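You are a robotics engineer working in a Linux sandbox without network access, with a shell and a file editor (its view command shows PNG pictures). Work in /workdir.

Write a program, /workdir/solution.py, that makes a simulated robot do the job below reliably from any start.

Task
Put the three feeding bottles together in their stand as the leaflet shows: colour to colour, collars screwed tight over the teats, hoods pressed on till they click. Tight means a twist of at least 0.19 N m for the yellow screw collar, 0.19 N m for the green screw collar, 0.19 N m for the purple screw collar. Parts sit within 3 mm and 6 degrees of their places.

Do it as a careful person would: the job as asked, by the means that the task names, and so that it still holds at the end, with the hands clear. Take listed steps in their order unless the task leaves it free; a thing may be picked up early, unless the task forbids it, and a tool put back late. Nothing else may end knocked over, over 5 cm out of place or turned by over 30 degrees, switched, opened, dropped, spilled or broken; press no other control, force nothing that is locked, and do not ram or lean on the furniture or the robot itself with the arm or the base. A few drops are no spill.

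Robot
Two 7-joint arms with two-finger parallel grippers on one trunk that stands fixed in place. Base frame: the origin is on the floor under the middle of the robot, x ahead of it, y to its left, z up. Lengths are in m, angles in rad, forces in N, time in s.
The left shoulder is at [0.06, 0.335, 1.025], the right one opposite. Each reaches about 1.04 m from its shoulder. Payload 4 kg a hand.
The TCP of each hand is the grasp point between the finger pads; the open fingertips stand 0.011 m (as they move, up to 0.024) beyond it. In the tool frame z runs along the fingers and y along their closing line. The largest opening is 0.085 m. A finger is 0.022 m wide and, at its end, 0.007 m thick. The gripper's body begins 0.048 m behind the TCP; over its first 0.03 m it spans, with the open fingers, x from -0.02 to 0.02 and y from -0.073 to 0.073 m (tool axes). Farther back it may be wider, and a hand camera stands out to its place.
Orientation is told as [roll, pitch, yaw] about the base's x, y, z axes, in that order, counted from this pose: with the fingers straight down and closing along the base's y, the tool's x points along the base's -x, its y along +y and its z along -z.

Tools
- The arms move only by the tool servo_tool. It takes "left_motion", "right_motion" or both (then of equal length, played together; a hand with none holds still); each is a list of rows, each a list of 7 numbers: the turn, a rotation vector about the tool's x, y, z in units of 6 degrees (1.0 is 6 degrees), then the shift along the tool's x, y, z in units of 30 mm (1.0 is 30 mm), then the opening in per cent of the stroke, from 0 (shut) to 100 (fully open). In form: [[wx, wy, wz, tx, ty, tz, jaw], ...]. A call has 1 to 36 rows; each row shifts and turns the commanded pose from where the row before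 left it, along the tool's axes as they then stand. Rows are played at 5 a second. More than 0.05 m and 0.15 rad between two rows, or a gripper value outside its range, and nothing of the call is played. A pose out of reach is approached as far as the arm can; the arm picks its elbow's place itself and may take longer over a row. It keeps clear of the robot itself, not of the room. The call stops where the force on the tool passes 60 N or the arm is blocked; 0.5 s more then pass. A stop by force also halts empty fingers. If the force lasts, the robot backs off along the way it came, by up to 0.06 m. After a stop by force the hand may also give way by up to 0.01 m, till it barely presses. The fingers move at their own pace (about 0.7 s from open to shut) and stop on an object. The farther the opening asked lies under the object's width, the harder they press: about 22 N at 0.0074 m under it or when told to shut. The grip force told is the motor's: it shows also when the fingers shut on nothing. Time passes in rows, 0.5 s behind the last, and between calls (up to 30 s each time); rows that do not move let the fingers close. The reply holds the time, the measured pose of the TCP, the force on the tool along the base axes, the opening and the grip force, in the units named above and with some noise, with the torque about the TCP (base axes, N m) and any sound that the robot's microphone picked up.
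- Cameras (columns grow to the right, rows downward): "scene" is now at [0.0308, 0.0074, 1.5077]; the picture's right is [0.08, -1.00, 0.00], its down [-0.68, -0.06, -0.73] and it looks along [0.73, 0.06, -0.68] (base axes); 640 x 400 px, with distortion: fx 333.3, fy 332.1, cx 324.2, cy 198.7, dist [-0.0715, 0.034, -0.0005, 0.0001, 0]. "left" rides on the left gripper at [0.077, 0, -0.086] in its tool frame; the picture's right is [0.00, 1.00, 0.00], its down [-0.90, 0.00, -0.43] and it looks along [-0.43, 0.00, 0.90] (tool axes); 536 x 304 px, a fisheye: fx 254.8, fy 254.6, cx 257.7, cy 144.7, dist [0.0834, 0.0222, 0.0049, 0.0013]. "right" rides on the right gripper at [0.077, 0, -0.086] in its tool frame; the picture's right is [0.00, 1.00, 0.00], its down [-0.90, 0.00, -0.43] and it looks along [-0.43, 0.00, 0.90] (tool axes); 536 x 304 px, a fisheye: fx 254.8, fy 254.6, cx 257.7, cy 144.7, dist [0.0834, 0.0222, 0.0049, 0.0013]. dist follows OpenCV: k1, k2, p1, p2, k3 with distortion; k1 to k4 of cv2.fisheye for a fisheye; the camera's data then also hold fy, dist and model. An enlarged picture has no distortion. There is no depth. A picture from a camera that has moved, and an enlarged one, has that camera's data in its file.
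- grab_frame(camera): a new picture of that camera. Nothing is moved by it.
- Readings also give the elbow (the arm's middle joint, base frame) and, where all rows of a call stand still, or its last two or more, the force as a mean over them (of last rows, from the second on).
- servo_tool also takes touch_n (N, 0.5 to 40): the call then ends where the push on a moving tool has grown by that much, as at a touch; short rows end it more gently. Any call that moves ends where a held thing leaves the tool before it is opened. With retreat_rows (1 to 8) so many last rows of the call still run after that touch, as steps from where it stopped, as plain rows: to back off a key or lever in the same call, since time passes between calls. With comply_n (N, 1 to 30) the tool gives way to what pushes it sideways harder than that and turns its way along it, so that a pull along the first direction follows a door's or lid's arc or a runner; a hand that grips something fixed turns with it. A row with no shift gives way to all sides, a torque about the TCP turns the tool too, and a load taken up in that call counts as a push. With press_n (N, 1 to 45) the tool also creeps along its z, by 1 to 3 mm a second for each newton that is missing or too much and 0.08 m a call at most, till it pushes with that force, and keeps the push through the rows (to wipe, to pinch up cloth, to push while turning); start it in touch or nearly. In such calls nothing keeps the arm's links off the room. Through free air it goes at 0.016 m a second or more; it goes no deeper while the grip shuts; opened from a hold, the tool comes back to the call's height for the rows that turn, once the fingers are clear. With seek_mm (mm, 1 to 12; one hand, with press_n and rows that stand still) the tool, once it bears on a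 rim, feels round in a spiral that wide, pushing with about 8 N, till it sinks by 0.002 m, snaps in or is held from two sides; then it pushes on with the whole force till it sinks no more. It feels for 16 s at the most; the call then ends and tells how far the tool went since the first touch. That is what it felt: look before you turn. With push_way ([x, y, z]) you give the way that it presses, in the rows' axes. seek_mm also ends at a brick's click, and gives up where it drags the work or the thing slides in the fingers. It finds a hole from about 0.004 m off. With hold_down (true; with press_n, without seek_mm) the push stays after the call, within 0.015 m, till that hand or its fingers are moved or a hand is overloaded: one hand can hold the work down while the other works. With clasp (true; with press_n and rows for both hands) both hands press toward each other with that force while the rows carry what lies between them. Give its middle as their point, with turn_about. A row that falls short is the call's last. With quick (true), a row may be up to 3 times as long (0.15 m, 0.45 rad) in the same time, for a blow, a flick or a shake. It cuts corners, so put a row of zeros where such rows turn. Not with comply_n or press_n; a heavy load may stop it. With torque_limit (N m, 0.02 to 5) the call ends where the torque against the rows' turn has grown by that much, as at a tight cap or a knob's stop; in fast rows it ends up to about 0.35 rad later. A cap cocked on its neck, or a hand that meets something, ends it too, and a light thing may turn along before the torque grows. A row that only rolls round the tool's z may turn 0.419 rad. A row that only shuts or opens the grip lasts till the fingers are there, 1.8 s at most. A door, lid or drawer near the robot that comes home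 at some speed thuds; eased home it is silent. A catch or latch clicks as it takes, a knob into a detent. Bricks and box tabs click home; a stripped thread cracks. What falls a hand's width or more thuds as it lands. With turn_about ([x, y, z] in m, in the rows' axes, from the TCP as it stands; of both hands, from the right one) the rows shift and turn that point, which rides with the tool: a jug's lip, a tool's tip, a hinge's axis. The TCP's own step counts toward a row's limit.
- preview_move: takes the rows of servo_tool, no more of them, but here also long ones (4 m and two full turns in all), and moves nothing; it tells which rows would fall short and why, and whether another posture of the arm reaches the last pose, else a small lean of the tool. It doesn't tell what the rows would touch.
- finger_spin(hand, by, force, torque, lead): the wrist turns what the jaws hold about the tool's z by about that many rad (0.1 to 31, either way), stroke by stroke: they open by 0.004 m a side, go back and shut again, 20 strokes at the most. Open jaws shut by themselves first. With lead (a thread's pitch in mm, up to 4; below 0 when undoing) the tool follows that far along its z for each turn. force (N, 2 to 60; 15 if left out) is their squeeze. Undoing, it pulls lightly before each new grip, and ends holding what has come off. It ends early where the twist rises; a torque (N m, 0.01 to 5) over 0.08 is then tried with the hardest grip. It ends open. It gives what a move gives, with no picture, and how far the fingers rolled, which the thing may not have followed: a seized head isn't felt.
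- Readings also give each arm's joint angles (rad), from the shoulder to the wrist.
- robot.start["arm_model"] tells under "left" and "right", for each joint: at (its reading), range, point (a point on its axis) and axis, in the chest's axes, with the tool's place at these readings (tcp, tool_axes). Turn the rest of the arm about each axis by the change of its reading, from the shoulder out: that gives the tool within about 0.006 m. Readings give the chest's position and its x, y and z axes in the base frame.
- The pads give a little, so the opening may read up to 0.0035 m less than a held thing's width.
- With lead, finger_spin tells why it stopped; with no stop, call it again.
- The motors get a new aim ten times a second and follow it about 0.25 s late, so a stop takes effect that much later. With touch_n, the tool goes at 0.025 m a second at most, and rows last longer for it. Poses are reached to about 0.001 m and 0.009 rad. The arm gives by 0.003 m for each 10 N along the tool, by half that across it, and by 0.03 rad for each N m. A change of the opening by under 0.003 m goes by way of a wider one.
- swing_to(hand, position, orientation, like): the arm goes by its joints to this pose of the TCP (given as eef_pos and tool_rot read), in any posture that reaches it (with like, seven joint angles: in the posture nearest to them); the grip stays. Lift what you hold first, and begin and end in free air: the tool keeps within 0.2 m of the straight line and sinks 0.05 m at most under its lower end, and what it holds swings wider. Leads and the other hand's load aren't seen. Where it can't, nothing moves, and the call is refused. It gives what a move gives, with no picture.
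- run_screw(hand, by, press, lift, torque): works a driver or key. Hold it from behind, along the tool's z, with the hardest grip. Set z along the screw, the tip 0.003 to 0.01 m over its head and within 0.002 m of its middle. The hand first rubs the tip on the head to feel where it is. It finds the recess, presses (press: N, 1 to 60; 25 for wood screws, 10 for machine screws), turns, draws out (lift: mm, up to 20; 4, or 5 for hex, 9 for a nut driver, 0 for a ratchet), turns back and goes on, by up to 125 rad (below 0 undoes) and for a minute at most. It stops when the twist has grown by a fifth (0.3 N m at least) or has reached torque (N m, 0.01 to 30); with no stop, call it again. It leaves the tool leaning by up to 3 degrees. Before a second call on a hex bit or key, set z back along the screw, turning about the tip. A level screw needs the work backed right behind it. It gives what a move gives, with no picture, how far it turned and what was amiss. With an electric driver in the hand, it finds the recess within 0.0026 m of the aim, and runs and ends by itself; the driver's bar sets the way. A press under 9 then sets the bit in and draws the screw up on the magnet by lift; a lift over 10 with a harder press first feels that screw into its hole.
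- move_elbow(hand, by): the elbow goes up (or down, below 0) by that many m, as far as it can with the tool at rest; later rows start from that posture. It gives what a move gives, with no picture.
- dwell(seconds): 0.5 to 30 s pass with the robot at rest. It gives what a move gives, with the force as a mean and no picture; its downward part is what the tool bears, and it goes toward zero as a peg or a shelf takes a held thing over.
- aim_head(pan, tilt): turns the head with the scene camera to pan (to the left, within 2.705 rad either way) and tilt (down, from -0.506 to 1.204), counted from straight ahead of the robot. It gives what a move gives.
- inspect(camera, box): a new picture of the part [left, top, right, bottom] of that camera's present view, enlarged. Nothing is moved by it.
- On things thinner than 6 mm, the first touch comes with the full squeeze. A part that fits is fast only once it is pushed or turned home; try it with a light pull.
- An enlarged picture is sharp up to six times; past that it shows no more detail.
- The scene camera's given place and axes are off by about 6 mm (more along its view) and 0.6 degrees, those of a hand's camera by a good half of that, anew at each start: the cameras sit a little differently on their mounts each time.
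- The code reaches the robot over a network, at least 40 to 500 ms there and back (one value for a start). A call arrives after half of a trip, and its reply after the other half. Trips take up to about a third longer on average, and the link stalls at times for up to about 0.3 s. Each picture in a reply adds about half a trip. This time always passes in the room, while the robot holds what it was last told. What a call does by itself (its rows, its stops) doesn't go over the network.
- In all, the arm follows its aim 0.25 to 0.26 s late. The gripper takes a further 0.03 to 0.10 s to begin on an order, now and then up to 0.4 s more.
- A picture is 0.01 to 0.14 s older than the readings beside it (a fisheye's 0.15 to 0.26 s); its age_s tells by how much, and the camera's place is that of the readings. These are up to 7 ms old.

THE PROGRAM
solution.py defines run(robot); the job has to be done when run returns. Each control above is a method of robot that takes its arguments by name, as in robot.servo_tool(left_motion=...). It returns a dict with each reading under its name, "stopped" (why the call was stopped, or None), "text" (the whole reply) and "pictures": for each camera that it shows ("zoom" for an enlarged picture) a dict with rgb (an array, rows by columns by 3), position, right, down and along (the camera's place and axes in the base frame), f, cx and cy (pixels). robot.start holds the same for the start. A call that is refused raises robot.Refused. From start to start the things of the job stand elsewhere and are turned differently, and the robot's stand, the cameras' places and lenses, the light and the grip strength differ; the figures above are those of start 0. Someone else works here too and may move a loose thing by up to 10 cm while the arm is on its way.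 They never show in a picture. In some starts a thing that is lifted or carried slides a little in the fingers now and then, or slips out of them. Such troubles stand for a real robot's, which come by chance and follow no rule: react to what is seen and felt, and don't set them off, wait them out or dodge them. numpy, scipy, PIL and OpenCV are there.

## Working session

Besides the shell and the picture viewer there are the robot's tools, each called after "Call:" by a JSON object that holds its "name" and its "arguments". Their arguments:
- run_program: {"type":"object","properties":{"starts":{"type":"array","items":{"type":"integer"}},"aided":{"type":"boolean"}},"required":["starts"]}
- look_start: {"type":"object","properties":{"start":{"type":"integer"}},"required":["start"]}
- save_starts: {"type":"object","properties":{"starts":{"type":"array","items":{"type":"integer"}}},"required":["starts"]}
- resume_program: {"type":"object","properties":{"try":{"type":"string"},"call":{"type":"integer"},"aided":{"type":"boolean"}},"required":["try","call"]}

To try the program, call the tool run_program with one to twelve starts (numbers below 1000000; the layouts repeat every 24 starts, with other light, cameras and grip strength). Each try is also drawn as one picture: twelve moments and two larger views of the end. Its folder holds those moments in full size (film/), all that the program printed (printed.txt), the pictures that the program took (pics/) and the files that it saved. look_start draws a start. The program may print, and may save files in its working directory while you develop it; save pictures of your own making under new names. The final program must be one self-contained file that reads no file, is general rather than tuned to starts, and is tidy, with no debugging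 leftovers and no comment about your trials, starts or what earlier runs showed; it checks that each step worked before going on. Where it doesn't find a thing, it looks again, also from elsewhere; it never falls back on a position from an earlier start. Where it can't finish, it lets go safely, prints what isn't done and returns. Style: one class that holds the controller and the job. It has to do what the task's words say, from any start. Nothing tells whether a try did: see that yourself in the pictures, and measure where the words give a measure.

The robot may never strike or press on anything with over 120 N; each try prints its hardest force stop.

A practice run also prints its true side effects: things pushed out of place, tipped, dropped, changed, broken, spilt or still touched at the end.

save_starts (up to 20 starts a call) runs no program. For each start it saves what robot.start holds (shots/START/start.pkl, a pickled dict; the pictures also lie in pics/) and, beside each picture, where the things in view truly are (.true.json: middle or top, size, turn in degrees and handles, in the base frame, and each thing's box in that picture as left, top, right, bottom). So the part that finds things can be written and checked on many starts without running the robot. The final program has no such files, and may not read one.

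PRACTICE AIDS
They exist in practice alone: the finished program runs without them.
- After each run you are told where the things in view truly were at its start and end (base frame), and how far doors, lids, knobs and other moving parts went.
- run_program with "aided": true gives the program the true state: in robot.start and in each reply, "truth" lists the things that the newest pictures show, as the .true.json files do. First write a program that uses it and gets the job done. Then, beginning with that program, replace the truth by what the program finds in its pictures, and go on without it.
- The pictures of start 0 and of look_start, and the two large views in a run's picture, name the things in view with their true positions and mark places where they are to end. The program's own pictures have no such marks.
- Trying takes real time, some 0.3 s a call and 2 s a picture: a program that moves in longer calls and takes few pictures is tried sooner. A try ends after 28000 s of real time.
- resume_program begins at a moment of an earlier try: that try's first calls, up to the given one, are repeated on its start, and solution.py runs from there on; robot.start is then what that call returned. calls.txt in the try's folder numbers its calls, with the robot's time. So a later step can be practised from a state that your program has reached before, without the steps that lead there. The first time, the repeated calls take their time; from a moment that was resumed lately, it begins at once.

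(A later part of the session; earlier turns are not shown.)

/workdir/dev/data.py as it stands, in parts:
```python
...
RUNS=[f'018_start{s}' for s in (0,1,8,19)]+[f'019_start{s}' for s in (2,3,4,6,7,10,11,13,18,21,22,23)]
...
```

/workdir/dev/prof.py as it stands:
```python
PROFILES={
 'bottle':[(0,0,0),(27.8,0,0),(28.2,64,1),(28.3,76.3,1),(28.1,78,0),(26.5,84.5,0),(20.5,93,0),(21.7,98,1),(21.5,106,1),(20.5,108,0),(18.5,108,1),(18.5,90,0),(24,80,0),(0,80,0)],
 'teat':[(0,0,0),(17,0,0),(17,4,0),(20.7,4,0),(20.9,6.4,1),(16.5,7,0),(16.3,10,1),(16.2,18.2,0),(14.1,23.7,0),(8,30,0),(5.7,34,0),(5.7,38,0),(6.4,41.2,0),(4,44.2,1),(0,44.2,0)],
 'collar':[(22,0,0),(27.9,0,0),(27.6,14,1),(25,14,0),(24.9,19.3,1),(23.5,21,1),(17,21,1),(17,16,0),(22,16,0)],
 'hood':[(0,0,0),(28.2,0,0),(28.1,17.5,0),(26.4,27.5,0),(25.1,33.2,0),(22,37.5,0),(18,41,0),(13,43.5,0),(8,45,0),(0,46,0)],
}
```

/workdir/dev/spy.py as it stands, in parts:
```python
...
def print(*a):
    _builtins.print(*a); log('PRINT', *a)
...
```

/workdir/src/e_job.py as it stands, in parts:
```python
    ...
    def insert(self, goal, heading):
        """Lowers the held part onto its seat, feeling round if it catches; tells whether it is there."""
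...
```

```bash
cd /workdir && for r in 019_start4 019_start7 019_start13 019_start21; do echo $r; grep -h "NOTE stroke" runs/$r/log.txt | sed 's/NOTE stroke //; s/ twist //' | tr '\n' ' ' | cut -c1-1100; echo; done; cat dev/p0.py | head -60
```

```text
019_start4
5[0.2] 5[0.3  0.21 0.25 0.21 0.23] 5[0.27 0.23 0.17 0.15 0.24] 5[0.26] 5[0.32 0.32 0.18 0.34 0.26] 5[0.12] 5[0.23] 5[0.3  0.23 0.22 0.27 0.23] 5[0.37 0.22 0.19 0.16 0.3 ] 5[0.39 0.36 0.27 0.34 0.21] 6[0.2] 6[0.25] 6[0.25] 6[0.34 0.28 0.3  0.22 0.21] 6[0.3  0.28 0.33 0.22 0.31] 

019_start7
5[0.21] 5[0.22] 5[0.27 0.28 0.31 0.28 0.2 ] 5[0.34 0.3  0.26 0.24 0.28] 5[0.23] 5[0.25] 5[0.25] 5[0.26] 5[0.32 0.26 0.15 0.12 0.3 ] 5[0.23] 5[0.83 0.7  0.79 0.75 0.77] 5[0.21] 5[0.23] 5[0.3  0.21 0.2  0.21 0.2 ] 5[0.32 0.23 0.26 0.23 0.27] 5[0.33 0.32 0.31 0.24 0.22] 

019_start13

019_start21
5[0.24] 5[0.19] 5[0.29 0.28 0.29 0.29 0.22] 5[0.2] 5[0.21] 5[0.31 0.31 0.24 0.3  0.19] 5[0.3  0.24 0.19 0.25 0.26] 5[0.33 0.35 0.25 0.28 0.09] 5[0.33 0.36 0.25 0.28 0.35] 5[0.24] 5[0.34 0.27 0.18 0.25 0.23] 5[0.29 0.32 0.27 0.26 0.25] 

import sys; sys.path.insert(0,'/workdir/dev'); sys.path.insert(0,'/workdir')
from data import *
import time
exec(open('/workdir/src/a_head.py').read())
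HUES={'yellow':80*DEG,'green':155*DEG,'purple':306*DEG,None:73*DEG}
def unit(v): return v/np.maximum(np.linalg.norm(v,axis=-1,keepdims=True),1e-12)
def make_view(d):
    v=SimpleNamespace(hand=d['hand'],lens=d,position=np.array(d['position']),axes=Rotation.from_matrix(np.array([d['right'],d['down'],d['along']]).T).as_matrix())
    v.image=d['rgb'].astype(np.float32)
    return v
class P:
    def __init__(s):
        s.mount={h:np.zeros(6) for h in HANDS}; s.white={h:np.ones(3) for h in HANDS}; s.table=0.9
    def eye(s,view): return view.position+view.axes@s.mount[view.hand][:3]
    def project(s,view,points):
        seen=(points-s.eye(view))@(view.axes@Rotation.from_rotvec(s.mount[view.hand][3:]).as_matrix())
        lens=view.lens
        if 'dist' in lens: return fisheye(seen,lens)
        return seen[...,:2]/np.maximum(seen[...,2:],1e-6)*lens['f']+[lens['cx'],lens['cy']]
    def sample(s,view,points):
        pix=s.project(view,points).astype(np.float32)
        flat=pix.reshape(-1,pix.shape[-2],2)
        return cv2.remap(view.image,flat,None,cv2.INTER_LINEAR,borderValue=(np.nan,)*3).reshape(*pix.shape[:-1],3)/s.white[view.hand]
def chroma(rgb):
    r,g,b=np.moveaxis(np.log(rgb+0.04),-1,0)
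    return np.stack([r-g,(r+g)/2-b],-1)
def tint(rgb,colour):
    a,b=np.moveaxis(chroma(rgb),-1,0); h=HUES[colour]
    return a*np.cos(h)+b*np.sin(h)-1.5*np.abs(b*np.cos(h)-a*np.sin(h))
def grid(z,step): 
    x,y=np.meshgrid(np.arange(0.34,0.95,step),np.arange(-0.62,0.86,step),indexing='ij'); return np.stack([x,y,0*x+z],-1)
def ringk(a,b,step):
    n=int(b/step)+1; r=np.hypot(*np.mgrid[-n:n+1,-n:n+1])*step; k=np.clip((r-a)/step+.5,0,1)*np.clip((b-r)/step+.5,0,1); return (k/k.sum()).astype(np.float32)
def find_stand(p,view):
    step=0.0025; G=grid(p.table+RING_HEIGHT,step); rgb=p.sample(view,G); maps=[]
    for c in COLOURS:
        t=np.clip(np.nan_to_num(tint(rgb,c)),0,0.25).astype(np.float32)
        m=cv2.filter2D(t,-1,ringk(.030,.037,step))-cv2.filter2D(t,-1,ringk(0,.024,step))-cv2.filter2D(t,-1,ringk(.042,.048,step))
        maps.append(cv2.dilate(m,np.ones((3,3))))
    best=(0,)
    cells=np.argwhere(maps[1]>0.5*maps[1].max())
    hs=np.arange(0,360,2)*DEG; off=level(hs)[:,:2]*RING_SPACING/step
    sc=np.min([map_coordinates(m,np.moveaxis(cells[:,None]+(k-1)*off,-1,0),order=1) for k,m in enumerate(maps)],0)+0.1*np.sum([map_coordinates(m,np.moveaxis(cells[:,None]+(k-1)*off,-1,0),order=1) for k,m in enumerate(maps)],0)
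    i,k=np.unravel_index(sc.argmax(),sc.shape)
    return sc[i,k],G[tuple(cells[i])],hs[k]
def balance(p,view):
    c=p.sample(view,grid(p.table,0.01)[10:50]).reshape(-1,3); c=c[np.isfinite(c[:,0])]
    p.white[view.hand]=p.white[view.hand]*np.median(c[c.sum(1)>np.median(c.sum(1))],0)
if __name__=='__main__':
  for r in RUNS:
    p=P(); p.white={h:np.full(3,200.) for h in HANDS}; line=r[4:]
    for d in load(r,['survey']):
        v=make_view(d); balance(p,v); t0=time.time(); sc,c,h=find_stand(p,v)
        st=[t for t in d['truth'] if 'stand' in t['name']]
        line+=f' | {sc:.2f} '+(f"{np.linalg.norm(c[:2]-st[0]['centre'][:2])*1e3:.0f} {(h/DEG-st[0]['yaw']+180)%360-180:.0f}" if st else 'none')
    print(line,round(time.time()-t0,2))
```

```bash
cd /workdir && cat > /tmp/z.py <<'E'
import sys; sys.path.insert(0,'dev')
from data import *
import collections
HALF = {'bottle': .054, 'teat': .022, 'collar': .0105, 'hood': .023}
COLOURS=("yellow", "green", "purple")
def kind_of(n): return 'teat' if 'wide teat' in n else 'collar' if 'screw collar' in n else 'hood' if 'bottle hood' in n else 'bottle' if 'feeding bottle' in n and n.split()[0] in COLOURS else None
C=collections.Counter(); names=collections.Counter()
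for r in RUNS:
    seen={}
    for l in list(open(f'runs/{r}/truth.jsonl'))[:16]:
        for t in json.loads(l).get('truth',[]):
            seen[t['name'],round(t['centre'][0],2),round(t['centre'][1],2)]=t
    for k,t in seen.items():
        if kind_of(k[0]): C[kind_of(k[0]),round(t['centre'][2]-HALF[kind_of(k[0])],4)]+=1
        else: names[k[0],tuple(np.round(t['size'],2))]+=1
print(sorted(C.items())); print(*[f'{k[0]} {[float(x) for x in k[1]]} x{v}' for k,v in sorted(names.items())],sep='; ')
E
python3 /tmp/z.py; cat dev/q4.py; sed -n 1,200p dev/p4.py | head -5
```

```text
exec(open('/workdir/dev/p4.py').read())
import collections
rng=np.random.default_rng(1); out=[]
for kind in sys.argv[1:]:
  n=0
  for p,d,t in samples(kind,['locate','rough','grip'],RUNS[::int(os.environ.get('SKIP',1))]):
    foot=np.array(t['centre'])-HALF[kind]*UP; hand=hand_of(d); side=hand[1][2,2]>-.5; what=d['tag']['what']
    cat='side' if side else what if what!='locate' else 'loose' if foot[2]<.906 else 'stand'
    v=make_view(d)
    if cat=='grip':
        n+=1
        if n%2 and 0: continue
        tool=hand[1]; sp=np.array([[*tool[:,0]*.004,0,0,0],[*tool[:,1]*.0005,0,0,0],[*tool[:,2]*.004,0,0,0],[0,0,0,*tool[:,1]*5*DEG],[0,0,0,*np.cross(tool[:,1],tool@d['tag']['axis'])*2*DEG]])
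        ax=Rotation.from_rotvec(tool[:,1]*rng.uniform(-6,6)*DEG).apply(tool@d['tag']['axis']); f0=np.array(t['centre'])+tool@(rng.uniform(-.005,.005,3)*[1,0,1])-ax*HALF[kind]
    else:
        sp=np.diag([.004,.004,.002,0,0,0])[:3]; ax=UP; f0=foot+rng.uniform(-1,1,3)*[.006,.006,0]
        if cat in('loose','rough'): f0[2]=.902
    m=match(p,v,kind,f0,ax,sp,hand,floor=.931 if .906<foot[2]<.92 else 0)
    e=m.foot+m.axis*HALF[kind]-t['centre']
    out.append(dict(run=d['run'],n=d['n'],hand=d['hand'],kind=kind,cat=cat,e=e,tilt=np.degrees(np.arccos(min(1,m.axis[2]))),tt=t['tilt'],score=m.score,foot=m.foot,axis=m.axis,tool=hand[1]))
pickle.dump(out,open(f'/tmp/q4_{sys.argv[1]}.pkl','wb'))
exec(open('/workdir/dev/p3.py').read())
exec(open('/workdir/dev/prof.py').read())
import os
SUP=float(os.environ.get('SUP',1.0)); G0=float(os.environ.get('G0',.003)); PRIOR=float(os.environ.get('PRIOR',.004))
def field(p,view):Traceback (most recent call last):
  File "/tmp/z.py", line 15, in <module>
    else: names[k[0],tuple(np.round(t['size'],2))]+=1
                                    ~^^^^^^^^
KeyError: 'size'
```

```bash
cd /workdir && sed -i "s/tuple(np.round(t\['size'\],2))/tuple(np.round(t.get('size',[0]),2))/" /tmp/z.py && python3 /tmp/z.py | cut -c1-2500; head -c 900 runs/019_start4/truth.jsonl
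```

```text
[(('bottle', 0.9), 11), (('bottle', 0.904), 37), (('collar', 0.8995), 7), (('collar', 0.9035), 40), (('collar', 0.9045), 1), (('hood', 0.9), 15), (('hood', 0.904), 33), (('teat', 0.9), 27), (('teat', 0.904), 21)]
blue baby bottle teat [0.05, 0.05, 0.05] x2; bottle leaflet [0.42, 0.19, 0.26] x13; bottle stand [0.26, 0.08, 0.03] x16; bottle tray [0.26, 0.18, 0.01] x16; clear feeding bottle [0.06, 0.06, 0.15] x7; collar tray [0.26, 0.18, 0.01] x16; formula water dispenser amount dial [0.0] x16; formula water dispenser start button [0.0] x9; fruit plate [0.24, 0.24, 0.02] x13; orange half [0.07, 0.07, 0.03] x22; pink baby bottle teat [0.05, 0.05, 0.05] x4; probe thermometer [0.19, 0.03, 0.02] x16; probe thermometer power button [0.0] x16; soda maker gas button [0.0] x1; squeezed orange peel [0.07, 0.07, 0.03] x16
{"n": 0, "truth": [{"name": "bottle stand", "centre": [0.66, 0.04, 0.915], "size": [0.26, 0.084, 0.03], "yaw": -90.0, "tilt": 0, "foot_top_z": [0.9, 0.93]}, {"name": "yellow feeding bottle", "centre": [0.763, 0.01, 0.954], "size": [0.056, 0.056, 0.108], "yaw": -174.0, "tilt": 0, "foot_top_z": [0.9, 1.008]}, {"name": "wide teat", "centre": [0.69, 0.256, 0.926], "size": [0.042, 0.042, 0.044], "yaw": 38.0, "tilt": 0, "foot_top_z": [0.904, 0.948]}, {"name": "green feeding bottle", "centre": [0.546, -0.012, 0.954], "size": [0.056, 0.056, 0.108], "yaw": 28.0, "tilt": 0, "foot_top_z": [0.9, 1.008]}, {"name": "wide teat", "centre": [0.763, 0.135, 0.922], "size": [0.042, 0.042, 0.044], "yaw": -101.0, "tilt": 0, "foot_top_z": [0.9, 0.944]}, {"name": "purple feeding bottle", "centre": [0.626, 0.359, 0.958], "size": [0.056, 0.056, 0.108], "yaw": -103.0, "tilt": 0, "foot_top_z": [0.904, 1.012]}, {"na
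```

```bash
cd /workdir && for r in runs/01[89]_*; do grep -n -E "^(MOVED|LOST)" $r/log.txt | head -3 | while IFS=: read n rest; do echo "$(basename $r) after $(head -$n $r/log.txt | grep -c 'NOTE FIT') fits, t=$(head -$n $r/log.txt | grep -o -E '^#[0-9]+ \[[0-9.]+' | tail -1): $rest"; done; done | cut -c1-200; for r in runs/01[89]_*; do echo "$(basename $r) $(grep SLID $r/log.txt | cut -c6-70 | tr '\n' ';' | cut -c1-250)"; done
```

```text
018_start1 after 10 fits, t=#2080 [3841.7: MOVED yellow feeding bottle [0.717 0.022 0.908] [0.72  0.031 0.908] 0
018_start1 after 10 fits, t=#2080 [3841.7: MOVED wide teat [ 0.575 -0.084  1.012] [ 0.576 -0.071  1.012] 0
018_start1 after 10 fits, t=#2080 [3841.7: MOVED wide teat [ 0.646 -0.034  1.012] [ 0.648 -0.019  1.012] 0
018_start19 after 5 fits, t=#168 [331.1: LOST teat None [0.664, 0.335, 0.926]
018_start19 after 5 fits, t=#168 [331.1: MOVED wide teat [0.646 0.4   0.904] [0.664 0.335 0.904] 0
018_start19 after 11 fits, t=#1696 [3228.5: MOVED wide teat [0.66  0.128 1.012] [0.655 0.124 1.012] 0
018_start8 after 16 fits, t=#297 [488.8: MOVED purple bottle hood [ 0.602 -0.338  0.904] [ 0.605 -0.333  0.904] 0
019_start11 after 4 fits, t=#120 [228.2: LOST teat None [0.747, 0.353, 0.922]
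019_start11 after 4 fits, t=#120 [228.2: MOVED wide teat [0.735 0.406 0.9  ] [0.747 0.353 0.9  ] 0
019_start21 after 2 fits, t=#66 [148.2: LOST bottle purple [0.569, 0.411, 0.958]
019_start21 after 2 fits, t=#66 [148.2: MOVED purple feeding bottle [0.629 0.422 0.904] [0.569 0.411 0.904] 0
019_start3 after 1 fits, t=#41 [84.8: LOST bottle green [0.666, 0.141, 0.954]
019_start3 after 1 fits, t=#41 [84.8: MOVED green feeding bottle [0.658 0.238 0.9  ] [0.666 0.141 0.9  ] 0
019_start7 after 5 fits, t=#163 [280.8: MOVED wide teat [0.611 0.128 1.014] [0.611 0.128 1.014] 9
019_start7 after 6 fits, t=#190 [324.1: MOVED wide teat [0.611 0.128 1.014] [0.611 0.128 1.014] 9
019_start7 after 7 fits, t=#218 [371.5: MOVED wide teat [0.611 0.128 1.014] [0.611 0.128 1.014] 9
018_start0 
018_start1 hood [ 0.4 -0.5 -1.4] tilt 10 expected 10.4 SLID;
018_start19 collar [ 2.4  0.1 -0.3] tilt 0 expected 0.0 SLID;
018_start8 
019_start10 collar [-1.5  0.1  0.7] tilt 0 expected 0.2 SLID;
019_start11 
019_start13 bottle [-0.6 -0.2  3.3] tilt 4 expected 4.0 SLID;
019_start18 
019_start2 collar [ 1.2 -0.4  0.8] tilt 17 expected 0.3 SLID;collar [ 1.   0.3 -1.2] tilt 19 expected 0.1 SLID;collar [ 0.1 -0.5  1. ] tilt 22 expected 0.2 SLID;
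019_start21 
019_start22 
019_start23 bottle [-3.9 -0.1  3.8] tilt 2 expected 0.4 SLID;bottle [1.3 0.3 0.3] tilt 0 expected 0.4 SLID;
019_start3 hood [ 2.1 -0.2  0. ] tilt 1 expected 0.0 SLID;hood [-1.5  0.2 -0. ] tilt 1 expected 0.4 SLID;hood [ 1.3  0.3 -0.9] tilt 1 expected 0.8 SLID;
019_start4 
019_start6 teat [-1.4  0.1 -0.1] tilt 30 expected 30.0 SLID;
019_start7 teat [-2.6 -0.6  7.7] tilt 20 expected 18.1 SLID;teat [ 0.2 -1.  -0. ] tilt 9 expected 0.1 SLID;teat [-0.1 -1.3  0.1] tilt 9 expected 0.2 SLID;teat [ 0.4 -1.5  0.4] tilt 9 expected 0.2 SLID;teat [-0.3 -0.5 -0.3] tilt 9 expected 0.2 SLID;teat [-0.  -0
```

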